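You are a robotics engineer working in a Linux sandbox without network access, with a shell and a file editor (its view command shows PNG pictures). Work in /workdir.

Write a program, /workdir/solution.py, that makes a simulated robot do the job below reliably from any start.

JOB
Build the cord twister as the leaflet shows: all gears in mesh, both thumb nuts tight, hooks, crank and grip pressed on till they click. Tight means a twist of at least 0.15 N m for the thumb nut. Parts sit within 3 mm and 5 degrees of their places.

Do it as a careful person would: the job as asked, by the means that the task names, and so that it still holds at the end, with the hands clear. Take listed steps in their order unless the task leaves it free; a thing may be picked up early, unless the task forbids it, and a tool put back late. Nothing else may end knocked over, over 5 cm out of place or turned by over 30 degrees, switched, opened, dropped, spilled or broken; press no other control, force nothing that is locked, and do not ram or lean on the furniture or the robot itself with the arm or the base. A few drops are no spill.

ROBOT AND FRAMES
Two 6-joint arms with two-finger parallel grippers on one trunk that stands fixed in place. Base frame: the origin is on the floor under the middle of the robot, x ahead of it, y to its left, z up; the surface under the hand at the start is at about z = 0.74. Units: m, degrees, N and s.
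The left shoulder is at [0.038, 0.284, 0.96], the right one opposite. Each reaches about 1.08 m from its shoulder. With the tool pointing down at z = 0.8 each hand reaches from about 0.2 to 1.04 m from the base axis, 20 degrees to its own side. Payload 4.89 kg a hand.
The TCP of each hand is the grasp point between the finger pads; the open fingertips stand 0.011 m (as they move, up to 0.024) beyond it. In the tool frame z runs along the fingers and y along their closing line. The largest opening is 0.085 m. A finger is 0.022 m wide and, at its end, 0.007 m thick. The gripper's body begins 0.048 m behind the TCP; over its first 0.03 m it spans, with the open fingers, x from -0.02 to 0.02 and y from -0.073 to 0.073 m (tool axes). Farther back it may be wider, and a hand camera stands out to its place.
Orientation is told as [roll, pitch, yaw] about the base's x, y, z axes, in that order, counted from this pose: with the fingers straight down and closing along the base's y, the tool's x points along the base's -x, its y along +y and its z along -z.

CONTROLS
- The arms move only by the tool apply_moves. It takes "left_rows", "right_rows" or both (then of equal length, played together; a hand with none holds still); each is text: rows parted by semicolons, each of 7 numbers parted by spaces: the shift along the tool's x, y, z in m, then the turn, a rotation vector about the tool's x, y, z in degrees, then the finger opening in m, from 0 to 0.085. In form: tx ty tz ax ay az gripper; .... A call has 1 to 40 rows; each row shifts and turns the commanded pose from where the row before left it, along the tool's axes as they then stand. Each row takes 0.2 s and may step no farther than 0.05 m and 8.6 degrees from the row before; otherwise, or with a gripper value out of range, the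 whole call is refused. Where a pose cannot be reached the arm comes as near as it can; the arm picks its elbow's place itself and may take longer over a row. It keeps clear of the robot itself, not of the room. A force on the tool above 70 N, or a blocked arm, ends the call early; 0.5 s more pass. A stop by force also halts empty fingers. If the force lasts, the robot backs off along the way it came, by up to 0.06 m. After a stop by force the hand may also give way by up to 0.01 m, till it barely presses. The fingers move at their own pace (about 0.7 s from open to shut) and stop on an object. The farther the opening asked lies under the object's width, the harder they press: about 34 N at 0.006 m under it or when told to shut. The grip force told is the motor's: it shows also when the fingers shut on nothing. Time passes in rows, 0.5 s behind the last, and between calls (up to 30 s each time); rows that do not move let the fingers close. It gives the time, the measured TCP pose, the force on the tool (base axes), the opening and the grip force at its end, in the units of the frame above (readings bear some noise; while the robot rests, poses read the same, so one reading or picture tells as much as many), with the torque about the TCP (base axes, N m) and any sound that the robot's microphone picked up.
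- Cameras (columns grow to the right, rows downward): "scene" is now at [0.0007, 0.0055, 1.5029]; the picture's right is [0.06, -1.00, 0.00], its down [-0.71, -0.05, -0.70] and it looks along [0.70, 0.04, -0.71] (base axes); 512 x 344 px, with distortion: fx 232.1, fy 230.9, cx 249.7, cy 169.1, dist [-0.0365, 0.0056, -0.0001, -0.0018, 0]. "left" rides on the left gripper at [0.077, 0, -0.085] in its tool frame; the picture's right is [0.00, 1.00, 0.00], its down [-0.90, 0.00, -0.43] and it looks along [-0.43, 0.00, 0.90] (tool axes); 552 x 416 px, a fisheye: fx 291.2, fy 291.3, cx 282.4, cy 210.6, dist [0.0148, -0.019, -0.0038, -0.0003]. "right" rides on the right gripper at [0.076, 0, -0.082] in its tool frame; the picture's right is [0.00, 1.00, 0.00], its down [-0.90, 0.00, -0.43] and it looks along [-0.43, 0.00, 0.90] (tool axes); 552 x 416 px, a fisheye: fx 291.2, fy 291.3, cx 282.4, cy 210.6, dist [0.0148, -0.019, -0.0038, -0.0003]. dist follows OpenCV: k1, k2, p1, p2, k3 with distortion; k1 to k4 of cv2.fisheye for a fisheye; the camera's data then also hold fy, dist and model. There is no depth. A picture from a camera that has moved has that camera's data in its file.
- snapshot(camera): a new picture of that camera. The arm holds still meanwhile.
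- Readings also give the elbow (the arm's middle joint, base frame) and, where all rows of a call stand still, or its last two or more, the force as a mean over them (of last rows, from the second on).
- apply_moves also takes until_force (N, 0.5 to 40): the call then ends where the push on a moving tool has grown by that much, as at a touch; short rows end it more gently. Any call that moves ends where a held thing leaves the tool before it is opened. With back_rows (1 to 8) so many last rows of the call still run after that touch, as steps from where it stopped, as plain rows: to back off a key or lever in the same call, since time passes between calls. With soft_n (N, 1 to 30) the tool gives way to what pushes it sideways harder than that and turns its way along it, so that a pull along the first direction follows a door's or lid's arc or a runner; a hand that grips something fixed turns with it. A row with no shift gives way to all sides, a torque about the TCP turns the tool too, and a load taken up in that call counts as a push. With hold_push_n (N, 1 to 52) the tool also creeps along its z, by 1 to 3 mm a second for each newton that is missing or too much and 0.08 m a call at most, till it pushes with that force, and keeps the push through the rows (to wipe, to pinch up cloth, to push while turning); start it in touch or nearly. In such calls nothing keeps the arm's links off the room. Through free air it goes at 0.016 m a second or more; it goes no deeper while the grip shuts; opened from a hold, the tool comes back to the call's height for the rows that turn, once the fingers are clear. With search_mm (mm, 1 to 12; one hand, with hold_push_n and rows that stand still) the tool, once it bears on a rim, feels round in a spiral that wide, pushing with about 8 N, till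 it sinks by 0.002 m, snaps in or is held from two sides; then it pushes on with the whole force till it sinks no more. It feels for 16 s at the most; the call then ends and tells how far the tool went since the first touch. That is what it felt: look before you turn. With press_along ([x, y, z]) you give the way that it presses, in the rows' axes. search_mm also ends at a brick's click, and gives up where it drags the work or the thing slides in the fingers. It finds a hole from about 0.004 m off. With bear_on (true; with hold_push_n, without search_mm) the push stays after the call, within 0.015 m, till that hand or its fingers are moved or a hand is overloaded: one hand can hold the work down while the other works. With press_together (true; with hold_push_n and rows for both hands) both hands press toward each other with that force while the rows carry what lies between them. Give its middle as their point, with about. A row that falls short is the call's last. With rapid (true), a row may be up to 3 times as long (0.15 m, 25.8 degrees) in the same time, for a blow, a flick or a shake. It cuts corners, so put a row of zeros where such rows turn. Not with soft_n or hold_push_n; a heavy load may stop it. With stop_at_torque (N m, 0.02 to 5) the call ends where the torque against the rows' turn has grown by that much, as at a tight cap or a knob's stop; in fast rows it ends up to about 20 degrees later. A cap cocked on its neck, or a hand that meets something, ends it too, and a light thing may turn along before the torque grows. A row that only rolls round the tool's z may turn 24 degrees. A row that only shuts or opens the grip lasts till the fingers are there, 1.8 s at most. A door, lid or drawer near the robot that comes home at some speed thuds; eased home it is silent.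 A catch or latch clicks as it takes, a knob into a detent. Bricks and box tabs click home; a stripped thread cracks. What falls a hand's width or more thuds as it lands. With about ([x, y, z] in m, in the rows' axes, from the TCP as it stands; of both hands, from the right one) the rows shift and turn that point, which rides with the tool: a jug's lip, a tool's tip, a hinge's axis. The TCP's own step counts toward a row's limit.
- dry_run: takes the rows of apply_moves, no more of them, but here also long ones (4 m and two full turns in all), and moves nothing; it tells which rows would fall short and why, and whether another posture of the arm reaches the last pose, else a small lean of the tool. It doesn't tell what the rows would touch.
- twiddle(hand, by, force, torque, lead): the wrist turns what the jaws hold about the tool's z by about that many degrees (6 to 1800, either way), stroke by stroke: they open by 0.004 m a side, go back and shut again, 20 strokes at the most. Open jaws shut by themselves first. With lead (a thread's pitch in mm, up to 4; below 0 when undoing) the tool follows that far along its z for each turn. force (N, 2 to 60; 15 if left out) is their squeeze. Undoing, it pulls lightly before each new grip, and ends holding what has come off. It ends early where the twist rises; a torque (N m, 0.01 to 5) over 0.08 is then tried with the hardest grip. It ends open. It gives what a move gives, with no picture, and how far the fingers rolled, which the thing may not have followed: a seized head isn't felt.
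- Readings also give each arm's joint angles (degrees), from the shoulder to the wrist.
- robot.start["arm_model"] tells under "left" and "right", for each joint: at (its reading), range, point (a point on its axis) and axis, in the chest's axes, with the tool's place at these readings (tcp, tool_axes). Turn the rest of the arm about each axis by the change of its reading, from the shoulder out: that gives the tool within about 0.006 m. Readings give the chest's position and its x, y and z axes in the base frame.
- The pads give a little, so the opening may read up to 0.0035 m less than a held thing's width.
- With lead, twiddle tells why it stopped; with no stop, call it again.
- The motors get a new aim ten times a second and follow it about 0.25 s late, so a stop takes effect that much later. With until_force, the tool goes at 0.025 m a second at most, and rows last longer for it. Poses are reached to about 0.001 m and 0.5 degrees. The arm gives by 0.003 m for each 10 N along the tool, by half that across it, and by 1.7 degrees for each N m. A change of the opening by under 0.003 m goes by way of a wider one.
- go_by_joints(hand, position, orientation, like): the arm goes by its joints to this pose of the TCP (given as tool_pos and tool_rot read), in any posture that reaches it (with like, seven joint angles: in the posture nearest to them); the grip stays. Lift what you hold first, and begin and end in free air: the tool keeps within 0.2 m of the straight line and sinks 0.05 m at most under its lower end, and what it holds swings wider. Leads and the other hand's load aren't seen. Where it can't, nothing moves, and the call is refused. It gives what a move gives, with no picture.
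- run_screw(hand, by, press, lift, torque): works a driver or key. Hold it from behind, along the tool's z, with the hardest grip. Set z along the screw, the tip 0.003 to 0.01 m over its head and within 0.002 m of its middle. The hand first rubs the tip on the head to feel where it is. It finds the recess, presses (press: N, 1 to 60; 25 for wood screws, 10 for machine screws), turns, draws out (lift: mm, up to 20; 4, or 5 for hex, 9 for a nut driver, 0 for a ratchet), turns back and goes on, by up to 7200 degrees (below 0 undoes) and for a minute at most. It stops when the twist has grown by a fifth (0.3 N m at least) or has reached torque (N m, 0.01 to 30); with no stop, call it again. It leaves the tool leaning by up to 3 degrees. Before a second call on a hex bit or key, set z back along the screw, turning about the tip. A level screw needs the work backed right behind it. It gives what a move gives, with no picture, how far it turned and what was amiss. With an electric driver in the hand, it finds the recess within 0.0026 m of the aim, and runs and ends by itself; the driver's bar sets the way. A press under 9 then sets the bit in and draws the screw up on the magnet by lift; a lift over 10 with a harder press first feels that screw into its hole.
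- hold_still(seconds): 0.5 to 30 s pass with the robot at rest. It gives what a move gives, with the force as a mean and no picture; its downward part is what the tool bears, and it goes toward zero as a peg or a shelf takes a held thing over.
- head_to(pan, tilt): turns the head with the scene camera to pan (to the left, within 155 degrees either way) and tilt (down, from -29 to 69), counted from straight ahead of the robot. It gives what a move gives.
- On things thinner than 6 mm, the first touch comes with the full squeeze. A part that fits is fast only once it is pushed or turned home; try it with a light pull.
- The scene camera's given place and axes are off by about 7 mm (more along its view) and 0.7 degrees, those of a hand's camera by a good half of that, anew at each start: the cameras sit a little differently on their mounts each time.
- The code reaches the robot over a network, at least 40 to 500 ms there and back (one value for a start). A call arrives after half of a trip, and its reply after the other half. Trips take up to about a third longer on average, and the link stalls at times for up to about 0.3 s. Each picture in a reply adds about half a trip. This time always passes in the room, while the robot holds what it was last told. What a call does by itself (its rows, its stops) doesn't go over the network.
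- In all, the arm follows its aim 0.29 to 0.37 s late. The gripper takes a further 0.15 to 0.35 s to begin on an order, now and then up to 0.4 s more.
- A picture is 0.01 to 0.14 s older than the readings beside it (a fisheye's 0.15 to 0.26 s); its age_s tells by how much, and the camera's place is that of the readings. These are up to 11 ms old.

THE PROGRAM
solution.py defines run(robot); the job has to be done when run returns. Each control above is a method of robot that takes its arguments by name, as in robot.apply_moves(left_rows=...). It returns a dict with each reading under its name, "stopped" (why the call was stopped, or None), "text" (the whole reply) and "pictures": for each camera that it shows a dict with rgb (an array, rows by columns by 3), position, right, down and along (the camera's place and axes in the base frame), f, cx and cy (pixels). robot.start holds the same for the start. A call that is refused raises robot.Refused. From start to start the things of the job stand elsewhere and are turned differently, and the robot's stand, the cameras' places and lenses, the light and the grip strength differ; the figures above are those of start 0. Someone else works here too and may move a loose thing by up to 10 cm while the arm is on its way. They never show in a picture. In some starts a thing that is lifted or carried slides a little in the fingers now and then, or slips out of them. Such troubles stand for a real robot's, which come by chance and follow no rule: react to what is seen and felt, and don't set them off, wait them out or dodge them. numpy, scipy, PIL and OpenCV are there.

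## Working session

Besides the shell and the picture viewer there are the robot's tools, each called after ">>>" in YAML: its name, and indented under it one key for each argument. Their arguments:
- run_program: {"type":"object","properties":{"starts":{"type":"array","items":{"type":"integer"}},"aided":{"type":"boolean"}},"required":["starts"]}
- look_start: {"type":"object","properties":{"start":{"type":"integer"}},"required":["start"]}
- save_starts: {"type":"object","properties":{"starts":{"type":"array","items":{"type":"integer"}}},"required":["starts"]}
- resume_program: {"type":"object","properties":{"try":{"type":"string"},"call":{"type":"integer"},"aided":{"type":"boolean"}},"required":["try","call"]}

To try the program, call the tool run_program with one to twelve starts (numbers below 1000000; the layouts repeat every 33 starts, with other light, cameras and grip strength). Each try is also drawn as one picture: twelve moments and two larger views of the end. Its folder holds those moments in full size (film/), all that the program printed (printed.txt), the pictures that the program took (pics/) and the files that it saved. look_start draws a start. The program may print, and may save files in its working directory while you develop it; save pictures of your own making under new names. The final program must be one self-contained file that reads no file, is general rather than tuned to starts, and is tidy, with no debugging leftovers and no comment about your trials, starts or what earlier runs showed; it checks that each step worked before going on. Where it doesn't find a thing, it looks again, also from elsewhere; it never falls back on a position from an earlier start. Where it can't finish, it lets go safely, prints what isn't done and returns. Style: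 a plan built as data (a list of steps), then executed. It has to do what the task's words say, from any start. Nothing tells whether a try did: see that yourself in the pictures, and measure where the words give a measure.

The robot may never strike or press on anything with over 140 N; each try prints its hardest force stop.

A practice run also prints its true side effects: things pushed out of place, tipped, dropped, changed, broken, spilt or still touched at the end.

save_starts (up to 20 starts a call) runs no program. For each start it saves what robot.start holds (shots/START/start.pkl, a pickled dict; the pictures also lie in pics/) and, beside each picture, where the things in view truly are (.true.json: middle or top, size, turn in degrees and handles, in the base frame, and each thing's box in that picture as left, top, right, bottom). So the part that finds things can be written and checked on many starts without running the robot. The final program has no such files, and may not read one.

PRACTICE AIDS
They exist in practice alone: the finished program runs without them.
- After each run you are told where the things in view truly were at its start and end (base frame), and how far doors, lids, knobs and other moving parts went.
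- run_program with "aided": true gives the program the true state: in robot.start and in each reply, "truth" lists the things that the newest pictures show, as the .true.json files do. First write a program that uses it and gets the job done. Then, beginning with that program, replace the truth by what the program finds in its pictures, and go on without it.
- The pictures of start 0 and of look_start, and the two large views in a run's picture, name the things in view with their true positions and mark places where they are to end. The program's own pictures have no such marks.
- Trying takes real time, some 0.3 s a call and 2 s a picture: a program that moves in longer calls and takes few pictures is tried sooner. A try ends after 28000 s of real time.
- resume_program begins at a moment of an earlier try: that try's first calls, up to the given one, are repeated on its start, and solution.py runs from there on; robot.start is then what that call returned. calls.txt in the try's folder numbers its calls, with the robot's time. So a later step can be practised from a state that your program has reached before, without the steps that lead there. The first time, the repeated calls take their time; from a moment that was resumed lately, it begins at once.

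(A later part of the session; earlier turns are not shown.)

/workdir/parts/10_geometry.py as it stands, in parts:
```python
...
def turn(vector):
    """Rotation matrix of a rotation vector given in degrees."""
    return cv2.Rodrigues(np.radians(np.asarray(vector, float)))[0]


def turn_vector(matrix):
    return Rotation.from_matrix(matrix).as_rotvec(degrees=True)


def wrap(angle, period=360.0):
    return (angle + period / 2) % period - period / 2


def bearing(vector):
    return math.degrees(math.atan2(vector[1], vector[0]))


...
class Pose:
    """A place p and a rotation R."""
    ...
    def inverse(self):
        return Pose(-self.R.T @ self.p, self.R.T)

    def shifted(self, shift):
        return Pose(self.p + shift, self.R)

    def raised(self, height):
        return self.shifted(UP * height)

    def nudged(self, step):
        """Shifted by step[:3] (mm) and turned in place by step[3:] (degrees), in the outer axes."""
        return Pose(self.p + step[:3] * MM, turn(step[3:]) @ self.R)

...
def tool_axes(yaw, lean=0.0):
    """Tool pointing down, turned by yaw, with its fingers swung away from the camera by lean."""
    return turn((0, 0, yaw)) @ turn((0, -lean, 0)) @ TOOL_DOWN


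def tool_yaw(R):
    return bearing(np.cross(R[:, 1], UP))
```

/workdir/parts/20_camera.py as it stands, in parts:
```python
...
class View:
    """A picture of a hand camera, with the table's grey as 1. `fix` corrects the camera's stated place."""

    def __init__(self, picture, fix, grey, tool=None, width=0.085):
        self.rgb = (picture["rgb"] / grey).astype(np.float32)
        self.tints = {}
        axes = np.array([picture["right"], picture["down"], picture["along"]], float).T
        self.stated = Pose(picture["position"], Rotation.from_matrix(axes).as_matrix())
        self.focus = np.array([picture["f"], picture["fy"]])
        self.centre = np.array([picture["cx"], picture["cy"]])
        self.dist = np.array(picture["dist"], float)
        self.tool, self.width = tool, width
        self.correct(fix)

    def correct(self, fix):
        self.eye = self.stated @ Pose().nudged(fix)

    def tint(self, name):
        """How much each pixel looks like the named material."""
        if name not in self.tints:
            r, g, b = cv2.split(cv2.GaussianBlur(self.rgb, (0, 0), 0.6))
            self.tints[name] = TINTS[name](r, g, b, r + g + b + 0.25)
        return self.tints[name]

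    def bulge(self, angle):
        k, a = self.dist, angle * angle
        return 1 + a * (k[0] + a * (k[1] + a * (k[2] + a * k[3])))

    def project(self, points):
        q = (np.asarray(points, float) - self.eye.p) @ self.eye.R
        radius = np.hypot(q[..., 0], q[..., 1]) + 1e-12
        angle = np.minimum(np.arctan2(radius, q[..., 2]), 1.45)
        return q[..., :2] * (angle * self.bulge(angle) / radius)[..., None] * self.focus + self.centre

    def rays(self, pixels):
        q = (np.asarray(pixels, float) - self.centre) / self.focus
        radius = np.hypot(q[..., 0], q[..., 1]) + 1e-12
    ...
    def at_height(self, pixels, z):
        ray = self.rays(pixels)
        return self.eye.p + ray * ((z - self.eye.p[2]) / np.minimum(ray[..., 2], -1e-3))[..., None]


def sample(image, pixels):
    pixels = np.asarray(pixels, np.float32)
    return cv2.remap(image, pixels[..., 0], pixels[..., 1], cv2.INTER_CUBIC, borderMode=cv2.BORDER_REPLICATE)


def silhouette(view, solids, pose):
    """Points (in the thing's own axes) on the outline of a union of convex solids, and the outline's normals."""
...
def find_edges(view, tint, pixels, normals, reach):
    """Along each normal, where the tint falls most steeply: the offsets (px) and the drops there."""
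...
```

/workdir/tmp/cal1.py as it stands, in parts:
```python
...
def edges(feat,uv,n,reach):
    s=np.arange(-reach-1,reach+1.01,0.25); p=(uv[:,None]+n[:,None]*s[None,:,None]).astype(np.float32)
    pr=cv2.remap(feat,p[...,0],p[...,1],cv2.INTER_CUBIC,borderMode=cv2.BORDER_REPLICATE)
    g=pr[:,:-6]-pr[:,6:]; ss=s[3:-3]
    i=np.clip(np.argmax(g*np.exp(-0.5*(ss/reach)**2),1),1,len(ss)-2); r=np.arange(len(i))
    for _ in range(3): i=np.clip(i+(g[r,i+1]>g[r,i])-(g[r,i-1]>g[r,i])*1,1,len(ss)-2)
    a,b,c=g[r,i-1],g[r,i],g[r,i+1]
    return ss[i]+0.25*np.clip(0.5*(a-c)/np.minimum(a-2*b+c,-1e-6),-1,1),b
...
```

View /workdir/tmp/m.png

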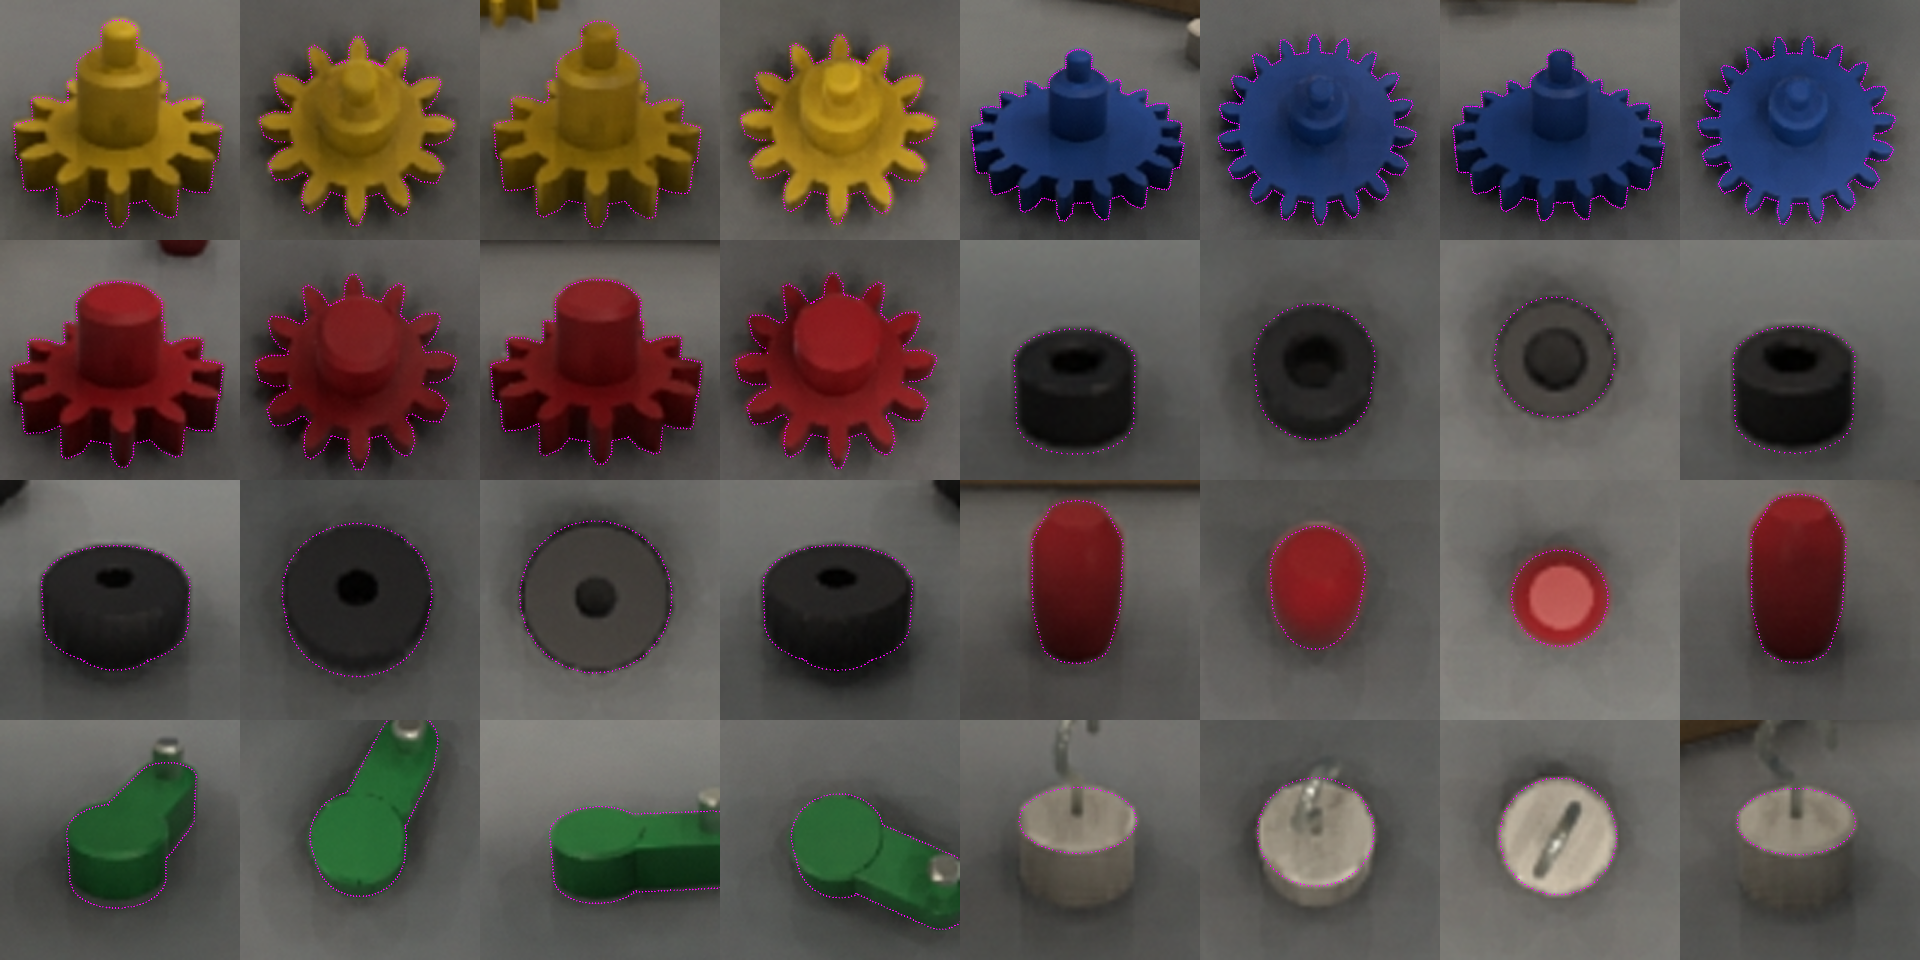

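```bash
cd /workdir; cat > parts/15_parts.py <<'E'
# ------------------------------------------------------------------ the kit (sizes in mm)

def drum(*profile, at=(0, 0)):
    """Convex turned solid from (radius, height) pairs."""
    angle = np.linspace(0, 2 * np.pi, 40, endpoint=False)
    return np.vstack([np.c_[at[0] + r * np.cos(angle), at[1] + r * np.sin(angle), np.full(40, z)]
                      for r, z in profile]) * MM


def block(xs, ys, zs):
    return np.array([(x, y, z) for x in xs for y in ys for z in zs], float) * MM


def gear(teeth, spigot):
    pitch = 1.5 * teeth
    tooth = np.vstack([block([pitch + r], (-w, w), (0, 7.5)) for r, w in ((-4.7, 1.8), (-0.4, 2.0), (2.6, 0.7))])
    solids = [drum((pitch - 3.7, 0), (pitch - 3.7, 7.5)), drum((7.9, 7.5), (7.9, 21.5), (6.7, 22.7))]
    solids += [tooth @ turn((0, 0, 360 * k / teeth)).T for k in range(teeth)]
    return solids + [drum((3.2, 22.7), (3.2, 29.2), (2.4, 30))] * spigot


def straight_edge(start, end, z):
    """Samples (point, normal) of a level edge that has its material on the left."""
    start, end = np.array(start, float), np.array(end, float)
    length = np.linalg.norm(end - start)
    along = (end - start) / length
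    return [((*(start + along * s), z), (along[1], -along[0], 0)) for s in np.arange(1.5, length - 1, 2.0)]


def round_edge(centre, radius, z, side, span=(0, 360)):
    """Samples of a level arc with the material inside (side 1) or outside (side -1)."""
    count = int(radius * math.radians(span[1] - span[0]) / 1.3) + 2
    return [((centre[0] + radius * math.cos(a), centre[1] + radius * math.sin(a), z),
             (side * math.cos(a), side * math.sin(a), 0)) for a in np.radians(np.linspace(*span, count, endpoint=False))]


def edge_table(samples):
    points, normals = (np.array(column, float) for column in zip(*samples))
    return points * MM, normals


def rectangle_edges(a, b, z, way):
    corners = [(a, b), (-a, b), (-a, -b), (a, -b)][::way]
    return [s for k in range(4) for s in straight_edge(corners[k - 1], corners[k], z)]


BASE_HALF = (140 * MM, 70 * MM)
SHEET_HEIGHT = 21.5 * MM
CROSS = 33.0
IDLER_PIN = (CROSS, 0)
HOOK_PINS = [(CROSS - 36, 0), (CROSS + 36, 0), (CROSS, 36), (CROSS, -36)]
LARGE_PIN = (CROSS - 81, 0)
PINS = [IDLER_PIN, *HOOK_PINS, LARGE_PIN]
STUDS = [(-108, 0), (108, 0)]


def plate_edges(bar=16.0, arm=15.0):
    samples = []
    for s in (1, -1):
        for a, b in (((113, bar), (CROSS + arm + 3, bar)), ((CROSS + arm, bar + 3), (CROSS + arm, 40)),
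                     ((CROSS - arm, 40), (CROSS - arm, bar + 3)), ((CROSS - arm - 3, bar), (-113, bar))):
            samples += straight_edge(*[(x, s * y) for x, y in (a, b)][::s], 8)
        samples += straight_edge((s * 121, -s * 7), (s * 121, s * 7), 8)
    for holes, radius in ((PINS, 8.5), (STUDS, 3.6)):
        samples += [s for hole in holes for s in round_edge(hole, radius, 8, -1)]
    return edge_table(samples)


@dataclass(eq=False)
class Kind:
    """What a part looks like and how it is held. Its origin is the middle of its underside."""
    name: str
    tint: str
    radius: float
    height: float
    solids: list = None
    edges: tuple = None
    period: float = 0.0
    grip_width: float = 0.0
    tip_height: float = 0.0


IDLER = Kind("idler gear", "red", 20.6 * MM, 22.7 * MM, gear(12, False), None, 30, 16 * MM, 10 * MM)
HOOK_GEAR = Kind("hook gear", "yellow", 20.6 * MM, 30 * MM, gear(12, True), None, 30, 16 * MM, 10 * MM)
LARGE_GEAR = Kind("large gear", "blue", 29.6 * MM, 30 * MM, gear(18, True), None, 20, 16 * MM, 10 * MM)
SPACER = Kind("spacer", "dark", 8 * MM, 9.5 * MM, [drum((7.9, 0), (7.9, 9.5))], None, 0, 16 * MM, 2 * MM)
NUT = Kind("thumb nut", "dark", 13 * MM, 14 * MM, [drum((12.8, 5), (12.8, 13.5)), drum((7.5, 0), (7.5, 5))],
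           None, 0, 26 * MM, 4 * MM)
HOOK = Kind("cord hook", "white", 10.5 * MM, 37 * MM, [drum((10.5, 13.5))], None, 0, 21 * MM, 3 * MM)
CRANK = Kind("crank", "green", 32 * MM, 20 * MM,
             [drum((10.2, 0), (10.2, 12)), np.vstack([drum((6.5, 0), (6.5, 12), at=(x, 0)) for x in (0, 25)])],
             None, 360, 21 * MM, 2.5 * MM)
GRIP = Kind("crank grip", "red", 8 * MM, 27.2 * MM, [drum((6.3, 0), (8, 8), (8, 21.4), (5.2, 27.2))],
            None, 0, 16 * MM, 7 * MM)
PLATE = Kind("cross plate", "pale", 122 * MM, 8 * MM, None, plate_edges(), 360, 32 * MM, 1.5 * MM)
BASE = Kind("base", "wood", 157 * MM, 32 * MM, None,
            edge_table(rectangle_edges(130, 62, 0, -1) + rectangle_edges(139.6, 69.7, -1.2, 1)), 360)
SMALL_KINDS = [IDLER, HOOK_GEAR, LARGE_GEAR, SPACER, NUT, HOOK, CRANK, GRIP]


def finger_length(width):
    """How far the fingertips stand beyond the TCP at an opening."""
    return float(np.interp(width, (0, 0.015, 0.026, 0.04, 0.06, 0.085), (0.024, 0.0243, 0.0238, 0.0224, 0.0187, 0.011)))


def gripper_solids(width):
    """The fingers and the gripper's body in the tool's axes."""
    w, tip = width / 2 / MM, finger_length(width) / MM
    solids = [block((-38, 38), (-45, 45), (-60, -75)), block((-20, 20), (-73, 73), (-48, -75))]
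    for s in (1, -1):
        knuckle = block((-15, 15), (s * w, s * (w + 25)), (tip - 36, tip - 52))
        solids += [block((-11, 11), (s * w, s * (w + 7.5)), (tip, tip - 38)),
                   np.vstack([block((-8, 8), (s * (w + 6), s * (w + 10)), [tip - 8]), knuckle]),
                   np.vstack([knuckle, block((-20, 20), (s * 8, s * 70), [-60])])]
    return solids


E
cat > parts/30_fit.py <<'E'
# ------------------------------------------------------------------ fitting shapes to pictures

EDGE_DROP = 0.09
ON_TABLE = np.diag([20.0, 20, 0, 0, 0, 20])


def outline(view, kind, pose, behind=()):
    """The visible edge points of a thing: in its own axes, as pixels, and their normals in the picture."""
    if kind.solids:
        points, normals = silhouette(view, kind.solids, pose)
        pixels = view.project(pose(points))
    else:
        points, outward = kind.edges
        if kind is BASE:
            side_shows = ((pose.inverse()(view.eye.p) - points) * outward).sum(1) > -5 * MM
            keep = (points[:, 2] == 0) | ~side_shows
            points, outward = points[keep], outward[keep]
        pixels = view.project(pose(points))
        along = view.project(pose(points + 0.1 * MM * np.cross(UP, outward))) - pixels
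        normals = np.c_[-along[:, 1], along[:, 0]] / (np.linalg.norm(along, axis=1)[:, None] + 1e-12)
    seen = view.shows(pixels, behind)
    return points[seen], pixels[seen], normals[seen]


def match_edges(view, kind, pose, reach, behind=()):
    """Edge points of the model, the picture's edges next to them, their normals, and which of those are real."""
    points, pixels, normals = outline(view, kind, pose, behind)
    if not len(points):
        return points, pixels, normals, np.zeros(0, bool)
    offset, drop = find_edges(view, kind.tint, pixels, normals, reach)
    return points, pixels + normals * offset[:, None], normals, drop > EDGE_DROP


def misfit(view, pose, match):
    points, pixels, normals, real = match
    return ((view.project(pose(points)) - pixels) * normals).sum(1)


def agreement(view, kind, pose, behind=()):
    """The share of the outline that lies on an edge of the right material."""
    match = match_edges(view, kind, pose, 2, behind)
    if len(match[0]) < 10:
        return 0.0
    return float(np.mean(match[3] & (np.abs(misfit(view, pose, match)) < 1.0)))


def robust_steps(residuals, x, scale):
    """Gauss-Newton steps that discount outliers. x counts in units of its expected spread."""
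    for _ in range(3):
        r = residuals(x)
        slope = np.array([(residuals(x + 1e-3 * e) - r) / 1e-3 for e in np.eye(len(x))]).T
        weight = 1 / (1 + (r / scale) ** 2)
        x = x - np.linalg.solve(slope.T @ (slope * weight[:, None]) + np.eye(len(x)), slope.T @ (weight * r) + x)
    return x


def refine(view, kind, guess, freedom, reaches=(3, 2, 2), behind=()):
    """Fits a pose to the edges. The columns of `freedom` are the ways (mm, degrees) in which it may be off."""
    x = np.zeros(freedom.shape[1])
    for reach in reaches:
        match = match_edges(view, kind, guess.nudged(freedom @ x), reach, behind)
        x = robust_steps(lambda y: misfit(view, guess.nudged(freedom @ y), match)[match[3]], x, 0.25 * reach)
    pose = guess.nudged(freedom @ x)
    return pose, agreement(view, kind, pose, behind)


def contrast(view, kind, pose, shifts, behind=()):
    """For each shift in the picture, how much more the inside of the outline has the thing's tint than the outside."""
    _, pixels, normals = outline(view, kind, pose, behind)
    if len(pixels) < 10:
        return np.full(len(shifts), -1.0)
    stride = len(pixels) // 150 + 1
    at, normals = pixels[None, ::stride] + shifts[:, None], normals[::stride] * 1.5
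    tint = view.tint(kind.tint)
    return np.clip(sample(tint, at - normals) - sample(tint, at + normals), -0.4, 0.4).mean(1)


def locate(view, kind, guess, radius, turns=None):
    """Finds an upright thing within `radius` of a guess, at the guess's height."""
    if turns is None:
        turns = np.arange(0, kind.period, 4 if kind.period < 360 else 10) if kind.period else [0]
    middle = guess.p + UP * min(kind.height / 2, 8 * MM)
    span = radius * view.focus[0] / np.linalg.norm(middle - view.eye.p)
    grid = np.linspace(-span, span, int(np.clip(span, 2, 20)) * 2 + 1)
    shifts = np.stack(np.meshgrid(grid, grid), -1).reshape(-1, 2)
    poses = [guess.nudged(np.array([0, 0, 0, 0, 0, angle])) for angle in turns]
    scores = np.array([contrast(view, kind, pose, shifts) for pose in poses])
    best, shift = np.unravel_index(np.argmax(scores), scores.shape)
    moved = view.at_height(view.project(middle) + shifts[shift], middle[2]) - middle
    return refine(view, kind, poses[best].shifted(moved), ON_TABLE, (4, 3, 2))


def calibrate(views, base):
    """Fits the camera's mounting error and the base's pose to pictures taken from several sides."""
    spread = np.array([5.0, 5, 8, 0.6, 0.6, 0.6])
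    freedom = np.diag([20.0, 20, 2, 0, 0, 10])
    x = np.zeros(12)
    x[:6] = views[0].fix / spread

    def apply(y):
        for view in views:
            view.correct(y[:6] * spread)
        return base.nudged(freedom @ y[6:])

    def residuals(y):
        pose = apply(y)
        return np.concatenate([misfit(v, pose, m)[m[3]] for v, m in zip(views, matches)])

    for reach in (16, 12, 8, 5, 3, 2, 2):
        pose = apply(x)
        matches = [match_edges(view, BASE, pose, reach) for view in views]
        x = robust_steps(residuals, x, 0.25 * reach)
    pose = apply(x)
    return x[:6] * spread, pose, min(agreement(view, BASE, pose) for view in views)


E
python3 - <<'E'
s=open('/workdir/parts/20_camera.py').read()
s=s.replace('''    def correct(self, fix):
        self.eye = self.stated @ Pose().nudged(fix)
''','''    def correct(self, fix):
        self.fix, self.eye, self.open = fix, self.stated @ Pose().nudged(fix), None

    def shows(self, pixels, behind=()):
        """Which pixels lie in the picture, clear of the gripper and of the solids named."""
        if self.open is None:
            rows, columns = np.indices(self.rgb.shape[:2])
            inside = np.hypot(columns - self.centre[0], rows - self.centre[1]) < 1.0 * self.focus[0]
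            self.open = np.pad(inside[4:-4, 4:-4], 4).astype(np.uint8)
            self.blank(self.open, [self.tool(solid) for solid in gripper_solids(self.width)])
        mask = self.blank(self.open.copy(), behind) if len(behind) else self.open
        k = np.clip(np.round(pixels), 0, np.array(mask.shape[::-1]) - 1).astype(int)
        return mask[k[..., 1], k[..., 0]] > 0

    def blank(self, mask, solids):
        for solid in solids:
            between = (solid[:, None] + solid[None]).reshape(-1, 3) / 2 if len(solid) <= 16 else solid
            hull = cv2.convexHull(np.round(self.project(between)).astype(np.int32))
            cv2.fillConvexPoly(mask, hull, 0)
            cv2.polylines(mask, [hull], True, 0, 4)
        return mask
''').replace("grey, tool=None, width=0.085)","grey, tool, width)")
open('/workdir/parts/20_camera.py','w').write(s)
E
cat > parts/40_arm.py <<'E'
# ------------------------------------------------------------------ the arms

WIDE = 0.085
FAST, SLOW = 0.045, 0.004


@dataclass
class Leg:
    """A straight piece of a path: its end, the opening, the longest row, and rows of rest behind it."""
    pose: Pose
    width: float = None
    step: float = FAST
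    rest: int = 0


class Arm:
    """One arm with its hand and camera. It keeps track of the commanded pose, the `aim`."""

    def __init__(self, robot, hand):
        self.robot, self.hand = robot, hand
        self.side = 1 if hand == "left" else -1
        self.note(robot.start)
        self.aim, self.opening = self.tool, WIDE
        self.fix, self.grey = np.zeros(6), np.full(3, 110.0)
        model = robot.start["arm_model"][hand]
        point, axis = np.array(model["point"]), np.array(model["axis"])
        in_plane = lambda v: np.linalg.norm(v - axis[1] * (v @ axis[1]))
        self.shoulder = point[0] + robot.start["chest position"]
        self.span = in_plane(point[3] - point[1]) + in_plane(point[4] - point[3])
        self.wrist_offset = (point[6] - point[0]) @ axis[1]
        self.wrist_link = np.linalg.norm(point[6] - point[5])
        self.hand_length = np.linalg.norm(point[6] - model["tcp"])

    def note(self, reply):
        self.reply = reply
        angles = Rotation.from_euler("xyz", reply[self.hand + "_tool_rot"], degrees=True)
        self.tool = Pose(reply[self.hand + "_tool_pos"], angles.as_matrix() @ TOOL_DOWN)
        self.width = reply[self.hand + "_width"]
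        self.force = np.array(reply[self.hand + "_force"])
        return reply

    def azimuth(self, pose):
        """The direction in which the arm points when the tool has this pose."""
        wrist = pose.p - pose.R[:, 2] * self.hand_length - self.shoulder
        return bearing(wrist) - math.degrees(math.asin(np.clip(self.wrist_offset / math.hypot(*wrist[:2]), -1, 1)))

    def twist(self, pose):
        """The last joint's angle, near enough."""
        return wrap(tool_yaw(pose.R) - self.azimuth(pose))

    def spare_reach(self, pose):
        """How much farther the arm could stretch at this pose."""
        angle = math.radians(self.azimuth(pose))
        across = np.array([-math.sin(angle), math.cos(angle), 0])
        link = np.cross(pose.R[:, 2], across)
        joint = pose.p - pose.R[:, 2] * self.hand_length - link / np.linalg.norm(link) * self.wrist_link - self.shoulder
        return self.span - np.linalg.norm(joint - across * (joint @ across))

    def reaches(self, pose, spare=0.01):
        return self.spare_reach(pose) > spare and abs(self.twist(pose)) < 168

    def drawn_in(self, pose):
        """The pose, moved toward the shoulder till it is in reach."""
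        while self.spare_reach(pose) < 0.015:
            inward = (self.shoulder - pose.p) * (1, 1, 0)
            pose = pose.shifted(0.005 * inward / np.linalg.norm(inward))
        return pose

    def rows_for(self, leg, start, opening):
        """Rows along a leg, each with the pose that it ends at. The wrist turns the way that its joint allows."""
        yaws = [self.azimuth(pose) + self.twist(pose) for pose in (start, leg.pose)]
        leans = [turn((0, 0, -yaw)) @ pose.R for yaw, pose in zip(yaws, (start, leg.pose))]
        swing = turn_vector(leans[1] @ leans[0].T)
        angle = abs(yaws[1] - yaws[0]) + np.linalg.norm(swing)
        count = max(1, math.ceil(max(np.linalg.norm(leg.pose.p - start.p) / leg.step, angle / 8.4)))
        rows, last = [], start
        for share in [*(np.arange(1, count + 1) / count), *[1.0] * leg.rest]:
            pose = Pose(start.p + share * (leg.pose.p - start.p),
                        turn((0, 0, yaws[0] + share * (yaws[1] - yaws[0]))) @ turn(share * swing) @ leans[0])
            step = last.inverse() @ pose
            rows.append(("%.6f %.6f %.6f %.4f %.4f %.4f %.4f" % (*step.p, *turn_vector(step.R), opening), pose))
            last = pose
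        return rows

    def move(self, *legs, **options):
        """Runs along the legs. Returns whether the arm got to their end without a stop."""
        rows, pose = [], self.aim
        for leg in legs:
            self.opening = self.opening if leg.width is None else leg.width
            rows += self.rows_for(leg, pose, self.opening)
            pose = leg.pose
        for first in range(0, len(rows), 40):
            batch = rows[first:first + 40]
            self.note(self.robot.apply_moves(**{self.hand + "_rows": ";".join(text for text, _ in batch)}, **options))
            if self.reply["stopped"]:
                self.aim = self.nearest_on([self.aim] + [pose for _, pose in batch])
                return False
            self.aim = batch[-1][1]
        return True

    def nearest_on(self, path):
        """The pose on a path that is nearest to where the tool stands."""
        poses = [Pose(a.p + share * (b.p - a.p), turn(share * turn_vector(b.R @ a.R.T)) @ a.R)
                 for a, b in zip(path, path[1:]) for share in np.linspace(0, 1, 21)]
        return min(poses, key=lambda pose: np.linalg.norm(pose.p - self.tool.p) + 0.03 * np.linalg.norm(pose.R - self.tool.R))

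    def set_aim(self, pose):
        """Commands a nearby pose outright, after a call that has shifted the aim by itself."""
        angles = Rotation.from_matrix(pose.R @ TOOL_DOWN).as_euler("xyz", degrees=True)
        self.note(self.robot.go_by_joints(hand=self.hand, position=pose.p.tolist(), orientation=angles.tolist(),
                                          like=self.reply[self.hand + "_joint angles"]))
        self.aim = pose

    def look(self):
        picture = self.robot.snapshot(camera=self.hand)["pictures"][self.hand]
        return View(picture, self.fix, self.grey, self.tool, self.width)


E
cat > tmp/x5.py <<'E'
import pickle
def run(robot):
    arms={h:Arm(robot,h) for h in ('left','right')}; log=[]
    def snap(a,tag):
        pic=robot.snapshot(camera=a.hand)['pictures'][a.hand]; log.append(dict(tag=tag,hand=a.hand,pic=pic,tool=(a.tool.p,a.tool.R),aim=(a.aim.p,a.aim.R),width=a.width,stopped=a.reply['stopped']))
    park=lambda a:a.move(Leg(Pose((0.55,a.side*0.5,1.0),tool_axes(0))))
    park(arms['right'])
    b=[t for t in robot.start['truth'] if t['name']=='twister base'][0]
    pl=[t for t in robot.start['truth'] if t['name']=='cross plate'][0]
    for h,ys in (('left',(0.42,0.12)),('right',(-0.5,-0.18))):
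        a=arms[h]
        for x,y,lean in ((0.68,ys[0],0),(0.86,ys[0],15),(0.86,ys[1],15),(0.68,ys[1],0)):
            a.move(Leg(a.drawn_in(Pose((x,y,1.0),tool_axes(0,lean))),rest=2)); snap(a,'survey')
        c=np.array(b['centre']); az=a.azimuth(Pose(c,tool_axes(0)))
        for yaw,lean,d in ((-110,0,0.2),(-45,25,0.2),(0,0,0.17),(45,-10,0.24),(110,10,0.2)):
            R=tool_axes(az+yaw,lean); eye=np.array([0.077,0,-0.085]); ax=np.array([-0.25,0,0.968])
            a.move(Leg(a.drawn_in(Pose(c-R@(eye+ax*d),R)),rest=2)); snap(a,'cal')
        if h=='left':
            c=np.array(pl['centre'])
            for yaw,lean,d in ((-80,0,0.17),(0,25,0.17),(0,0,0.17),(80,0,0.17)):
                R=tool_axes(yaw,lean); a.move(Leg(a.drawn_in(Pose(c-R@(eye+ax*d),R)),rest=2)); snap(a,'plate')
        a.move(Leg(a.drawn_in(a.aim.raised(0.05)))); park(a)
    a.move(Leg(a.aim,0.02,rest=5)); snap(a,'narrow')
    t=a.reply['time_s']; a.set_aim(a.aim.shifted([0.002,0,0])); print(a.reply['time_s']-t,a.tool.p-a.aim.p)
    pickle.dump(dict(log=log,truth=robot.start['truth']),open('log.pkl','wb'))
E
cat parts/{00,10,15,20,30,40}_*.py tmp/x5.py > solution.py; python3 -c "import solution"
```

```text
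(no output)
```

>>> run_program:
  starts: [0,2,4,6,9,12]
  aided: true

```text
start 0: the program ran to its end; ended at 83 s after 52 calls; force stops 0; side effects: none; picture: runs/008_start0/film.png
truly, at the start (base frame, m): twister base middle [0.778, -0.05, 0.766], turned -90.0 degrees; idler gear middle [0.625, -0.071, 0.751], turned -89.0 degrees; large gear middle [0.764, 0.203, 0.755], turned -148.0 degrees; hook gear middle [0.679, 0.322, 0.755], turned -61.0 degrees; hook gear middle [0.651, 0.41, 0.755], turned 126.0 degrees; hook gear middle [0.642, 0.251, 0.755], turned 79.0 degrees; hook gear middle [0.76, 0.35, 0.755], turned -83.0 degrees; spacer middle [0.877, -0.082, 0.745], turned -123.0 degrees; spacer middle [0.824, -0.404, 0.745], turned 31.0 degrees; cross plate middle [0.912, 0.259, 0.76], turned -94.0 degrees; thumb nut middle [0.736, -0.347, 0.747], turned 175.0 degrees; thumb nut middle [0.796, -0.313, 0.747], turned -22.0 degrees; cord hook middle [0.745, 0.127, 0.759], turned 96.0 degrees; cord hook middle [0.642, -0.216, 0.759], turned -179.0 degrees; cord hook middle [0.77, -0.243, 0.759], turned 151.0 degrees; crank middle [0.917, -0.239, 0.75], turned -26.0 degrees
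truly, at the end (base frame, m): twister base middle [0.778, -0.05, 0.766], turned -90.0 degrees; idler gear middle [0.625, -0.071, 0.751], turned -89.0 degrees; large gear middle [0.764, 0.203, 0.755], turned -148.0 degrees; hook gear middle [0.679, 0.322, 0.755], turned -61.0 degrees; hook gear middle [0.651, 0.41, 0.755], turned 126.0 degrees; hook gear middle [0.642, 0.251, 0.755], turned 79.0 degrees; hook gear middle [0.76, 0.35, 0.755], turned -83.0 degrees; spacer middle [0.877, -0.082, 0.745], turned -123.0 degrees; cross plate middle [0.912, 0.259, 0.76], turned -94.0 degrees; thumb nut middle [0.736, -0.347, 0.747], turned 175.0 degrees; thumb nut middle [0.796, -0.313, 0.747], turned -22.0 degrees; cord hook middle [0.745, 0.127, 0.759], turned 96.0 degrees; cord hook middle [0.642, -0.216, 0.759], turned -179.0 degrees; cord hook middle [0.945, -0.052, 0.759], turned 150.0 degrees; cord hook middle [0.77, -0.243, 0.759], turned 151.0 degrees; crank middle [0.917, -0.239, 0.75], turned -26.0 degrees
1.1999999999999886 [ 1.e-04 -2.e-04  0.e+00]

start 2: the program ran to its end; ended at 86 s after 52 calls; force stops 0; side effects: none; picture: runs/008_start2/film.png
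truly, at the start (base frame, m): twister base middle [0.847, -0.089, 0.766], turned -154.0 degrees; idler gear middle [0.694, 0.087, 0.751], turned -104.0 degrees; large gear middle [0.701, 0.439, 0.755], turned 33.0 degrees; hook gear middle [0.646, -0.001, 0.755], turned -80.0 degrees; hook gear middle [0.668, 0.214, 0.755], turned -62.0 degrees; hook gear middle [0.788, 0.239, 0.755], turned 73.0 degrees; hook gear middle [0.752, 0.164, 0.755], turned 89.0 degrees; spacer middle [0.749, -0.292, 0.745], turned 76.0 degrees; spacer middle [0.911, -0.302, 0.745], turned -25.0 degrees; cross plate middle [0.912, 0.19, 0.76], turned -82.0 degrees; thumb nut middle [0.926, -0.438, 0.747], turned 140.0 degrees; thumb nut middle [0.695, -0.473, 0.747], turned 163.0 degrees; cord hook middle [0.86, -0.245, 0.759], turned -115.0 degrees; cord hook middle [0.728, -0.368, 0.759], turned -101.0 degrees; cord hook middle [0.674, -0.275, 0.759], turned 111.0 degrees; cord hook middle [0.969, -0.313, 0.759], turned 34.0 degrees
truly, at the end (base frame, m): twister base middle [0.847, -0.089, 0.766], turned -154.0 degrees; idler gear middle [0.694, 0.087, 0.751], turned -104.0 degrees; large gear middle [0.701, 0.439, 0.755], turned 33.0 degrees; hook gear middle [0.646, -0.001, 0.755], turned -80.0 degrees; hook gear middle [0.668, 0.214, 0.755], turned -62.0 degrees; hook gear middle [0.788, 0.239, 0.755], turned 73.0 degrees; hook gear middle [0.752, 0.164, 0.755], turned 89.0 degrees; spacer middle [0.749, -0.292, 0.745], turned 76.0 degrees; cross plate middle [0.912, 0.19, 0.76], turned -82.0 degrees; thumb nut middle [0.926, -0.438, 0.747], turned 140.0 degrees; thumb nut middle [0.695, -0.473, 0.747], turned 163.0 degrees; cord hook middle [0.728, -0.368, 0.759], turned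 -101.0 degrees; cord hook middle [0.674, -0.275, 0.759], turned 111.0 degrees; crank middle [0.644, -0.219, 0.75], turned 109.0 degrees; crank grip middle [0.663, -0.11, 0.753], turned 88.0 degrees; plate rest middle [0.912, 0.19, 0.748], turned -82.0 degrees
1.9000000000000057 [ 0.0003 -0.0003 -0.0003]

start 4: the program ran to its end; ended at 83 s after 52 calls; force stops 0; side effects: none; picture: runs/008_start4/film.png
truly, at the start (base frame, m): twister base middle [0.833, -0.176, 0.766], turned -7.0 degrees; idler gear middle [0.72, 0.14, 0.751], turned 137.0 degrees; large gear middle [0.907, 0.048, 0.755], turned -4.0 degrees; hook gear middle [0.586, 0.224, 0.755], turned -36.0 degrees; hook gear middle [0.691, 0.294, 0.755], turned 36.0 degrees; hook gear middle [1.017, 0.101, 0.755], turned -94.0 degrees; hook gear middle [0.686, 0.032, 0.755], turned 103.0 degrees; spacer middle [0.673, -0.471, 0.745], turned -130.0 degrees; spacer middle [0.683, -0.03, 0.745], turned -117.0 degrees; cross plate middle [0.848, 0.221, 0.76], turned -95.0 degrees; thumb nut middle [0.634, -0.158, 0.747], turned -78.0 degrees; thumb nut middle [0.749, -0.346, 0.747], turned 121.0 degrees; cord hook middle [0.865, -0.36, 0.759], turned 176.0 degrees; cord hook middle [0.93, -0.345, 0.759], turned 34.0 degrees; cord hook middle [0.69, -0.32, 0.759], turned 55.0 degrees; cord hook middle [0.719, -0.471, 0.759], turned -4.0 degrees
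truly, at the end (base frame, m): twister base middle [0.833, -0.176, 0.766], turned -7.0 degrees; idler gear middle [0.72, 0.14, 0.751], turned 137.0 degrees; large gear middle [0.907, 0.048, 0.755], turned -4.0 degrees; hook gear middle [0.586, 0.224, 0.755], turned -36.0 degrees; hook gear middle [0.691, 0.294, 0.755], turned 36.0 degrees; hook gear middle [1.017, 0.101, 0.755], turned -94.0 degrees; hook gear middle [0.686, 0.032, 0.755], turned 103.0 degrees; spacer middle [0.673, -0.471, 0.745], turned -130.0 degrees; spacer middle [0.683, -0.03, 0.745], turned -117.0 degrees; cross plate middle [0.848, 0.221, 0.76], turned -95.0 degrees; thumb nut middle [0.634, -0.158, 0.747], turned -78.0 degrees; thumb nut middle [0.749, -0.346, 0.747], turned 121.0 degrees; cord hook middle [0.865, -0.36, 0.759], turned 176.0 degrees; cord hook middle [0.93, -0.345, 0.759], turned 34.0 degrees; cord hook middle [0.69, -0.32, 0.759], turned 55.0 degrees; cord hook middle [0.719, -0.471, 0.759], turned -4.0 degrees
1.2000000000000028 [0.     0.0002 0.0004]

start 6: the program ran to its end; ended at 87 s after 52 calls; force stops 0; side effects: none; picture: runs/008_start6/film.png
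truly, at the start (base frame, m): twister base middle [0.876, -0.116, 0.766], turned -80.0 degrees; idler gear middle [0.729, -0.143, 0.751], turned 65.0 degrees; large gear middle [0.843, 0.271, 0.755], turned 39.0 degrees; hook gear middle [0.862, 0.096, 0.755], turned -121.0 degrees; hook gear middle [0.888, 0.356, 0.755], turned -178.0 degrees; hook gear middle [0.699, 0.011, 0.755], turned 43.0 degrees; hook gear middle [0.713, 0.098, 0.755], turned -107.0 degrees; spacer middle [0.698, -0.204, 0.745], turned 94.0 degrees; spacer middle [0.669, -0.433, 0.745], turned 7.0 degrees; cross plate middle [0.987, 0.199, 0.76], turned -89.0 degrees; thumb nut middle [0.86, -0.429, 0.747], turned -97.0 degrees; thumb nut middle [0.915, -0.308, 0.747], turned 101.0 degrees; cord hook middle [1.001, 0.033, 0.759], turned 28.0 degrees; cord hook middle [0.948, -0.447, 0.759], turned 147.0 degrees; cord hook middle [0.785, -0.414, 0.759], turned -129.0 degrees; cord hook middle [0.681, -0.244, 0.759], turned 17.0 degrees
truly, at the end (base frame, m): twister base middle [0.876, -0.116, 0.766], turned -80.0 degrees; idler gear middle [0.729, -0.143, 0.751], turned 65.0 degrees; large gear middle [0.843, 0.271, 0.755], turned 39.0 degrees; hook gear middle [0.862, 0.096, 0.755], turned -121.0 degrees; hook gear middle [0.888, 0.356, 0.755], turned -178.0 degrees; hook gear middle [0.699, 0.011, 0.755], turned 43.0 degrees; hook gear middle [0.713, 0.098, 0.755], turned -107.0 degrees; spacer middle [0.698, -0.204, 0.745], turned 94.0 degrees; spacer middle [0.669, -0.433, 0.745], turned 7.0 degrees; cross plate middle [0.987, 0.199, 0.76], turned -89.0 degrees; cord hook middle [1.001, 0.033, 0.759], turned 28.0 degrees; cord hook middle [0.948, -0.447, 0.759], turned 147.0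 degrees; cord hook middle [0.785, -0.414, 0.759], turned -129.0 degrees; cord hook middle [0.681, -0.244, 0.759], turned 17.0 degrees; crank middle [0.736, -0.448, 0.75], turned 84.0 degrees
2.4000000000000057 [ 0.      0.     -0.0002]

start 9: the program ran to its end; ended at 92 s after 52 calls; force stops 0; side effects: none; picture: runs/008_start9/film.png
truly, at the start (base frame, m): twister base middle [0.835, -0.155, 0.766], turned -88.0 degrees; idler gear middle [0.689, 0.068, 0.751], turned -162.0 degrees; large gear middle [0.699, -0.181, 0.755], turned -27.0 degrees; hook gear middle [0.701, -0.046, 0.755], turned -147.0 degrees; hook gear middle [0.761, 0.1, 0.755], turned 68.0 degrees; hook gear middle [0.691, 0.286, 0.755], turned 116.0 degrees; hook gear middle [0.833, 0.264, 0.755], turned 103.0 degrees; spacer middle [0.78, -0.52, 0.745], turned -159.0 degrees; spacer middle [0.843, -0.364, 0.745], turned -84.0 degrees; cross plate middle [0.966, 0.162, 0.76], turned -105.0 degrees; thumb nut middle [0.707, -0.361, 0.747], turned 116.0 degrees; thumb nut middle [0.668, -0.264, 0.747], turned 89.0 degrees; cord hook middle [0.945, -0.478, 0.759], turned -3.0 degrees; cord hook middle [0.949, -0.395, 0.759], turned 127.0 degrees; cord hook middle [1.027, -0.281, 0.759], turned -8.0 degrees; cord hook middle [0.794, -0.337, 0.759], turned -31.0 degrees
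truly, at the end (base frame, m): twister base middle [0.835, -0.155, 0.766], turned -88.0 degrees; idler gear middle [0.689, 0.068, 0.751], turned -162.0 degrees; large gear middle [0.699, -0.181, 0.755], turned -27.0 degrees; hook gear middle [0.701, -0.046, 0.755], turned -147.0 degrees; hook gear middle [0.761, 0.1, 0.755], turned 68.0 degrees; hook gear middle [0.691, 0.286, 0.755], turned 116.0 degrees; hook gear middle [0.833, 0.264, 0.755], turned 103.0 degrees; spacer middle [0.78, -0.52, 0.745], turned -159.0 degrees; cross plate middle [0.966, 0.162, 0.76], turned -105.0 degrees; thumb nut middle [0.707, -0.361, 0.747], turned 116.0 degrees; thumb nut middle [0.668, -0.264, 0.747], turned 89.0 degrees; cord hook middle [0.945, -0.478, 0.759], turned -3.0 degrees; cord hook middle [0.794, -0.337, 0.759], turned -31.0 degrees; crank middle [1.007, -0.143, 0.75], turned 164.0 degrees; crank grip middle [0.709, -0.646, 0.753], turned -92.0 degrees
1.6000000000000085 [-2.e-04  5.e-04 -1.e-04]

start 12: the program ran to its end; ended at 77 s after 52 calls; force stops 0; side effects: none; picture: runs/008_start12/film.png
truly, at the start (base frame, m): twister base middle [0.887, 0.06, 0.766], turned 174.0 degrees; idler gear middle [0.797, 0.258, 0.751], turned 17.0 degrees; large gear middle [0.802, 0.494, 0.755], turned 126.0 degrees; hook gear middle [0.73, 0.189, 0.755], turned 65.0 degrees; hook gear middle [0.81, 0.4, 0.755], turned 157.0 degrees; hook gear middle [0.661, 0.194, 0.755], turned -160.0 degrees; hook gear middle [0.711, 0.321, 0.755], turned -169.0 degrees; spacer middle [0.955, -0.349, 0.745], turned -83.0 degrees; spacer middle [0.912, -0.09, 0.745], turned -62.0 degrees; cross plate middle [0.96, 0.318, 0.76], turned -83.0 degrees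; thumb nut middle [0.988, -0.146, 0.747], turned 104.0 degrees; thumb nut middle [0.746, -0.331, 0.747], turned -146.0 degrees; cord hook middle [0.793, -0.257, 0.759], turned -144.0 degrees; cord hook middle [0.861, -0.162, 0.759], turned -99.0 degrees; cord hook middle [0.906, -0.168, 0.759], turned -59.0 degrees; cord hook middle [0.885, -0.371, 0.759], turned 131.0 degrees
truly, at the end (base frame, m): twister base middle [0.887, 0.06, 0.766], turned 174.0 degrees; idler gear middle [0.797, 0.258, 0.751], turned 17.0 degrees; large gear middle [0.802, 0.494, 0.755], turned 126.0 degrees; hook gear middle [0.73, 0.189, 0.755], turned 65.0 degrees; hook gear middle [0.81, 0.4, 0.755], turned 157.0 degrees; hook gear middle [0.661, 0.194, 0.755], turned -160.0 degrees; hook gear middle [0.711, 0.321, 0.755], turned -169.0 degrees; spacer middle [0.912, -0.09, 0.745], turned -62.0 degrees; cross plate middle [0.96, 0.318, 0.76], turned -83.0 degrees; thumb nut middle [0.988, -0.146, 0.747], turned 104.0 degrees; thumb nut middle [0.746, -0.331, 0.747], turned -146.0 degrees; cord hook middle [0.793, -0.257, 0.759], turned -144.0 degrees; cord hook middle [0.861, -0.162, 0.759], turned -99.0 degrees; cord hook middle [0.906, -0.168, 0.759], turned -59.0 degrees; crank middle [0.679, 0.001, 0.75], turned -105.0 degrees; crank grip middle [0.685, -0.287, 0.753], turned -104.0 degrees
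1.8000000000000114 [-0.0002 -0.0001 -0.0004]
```

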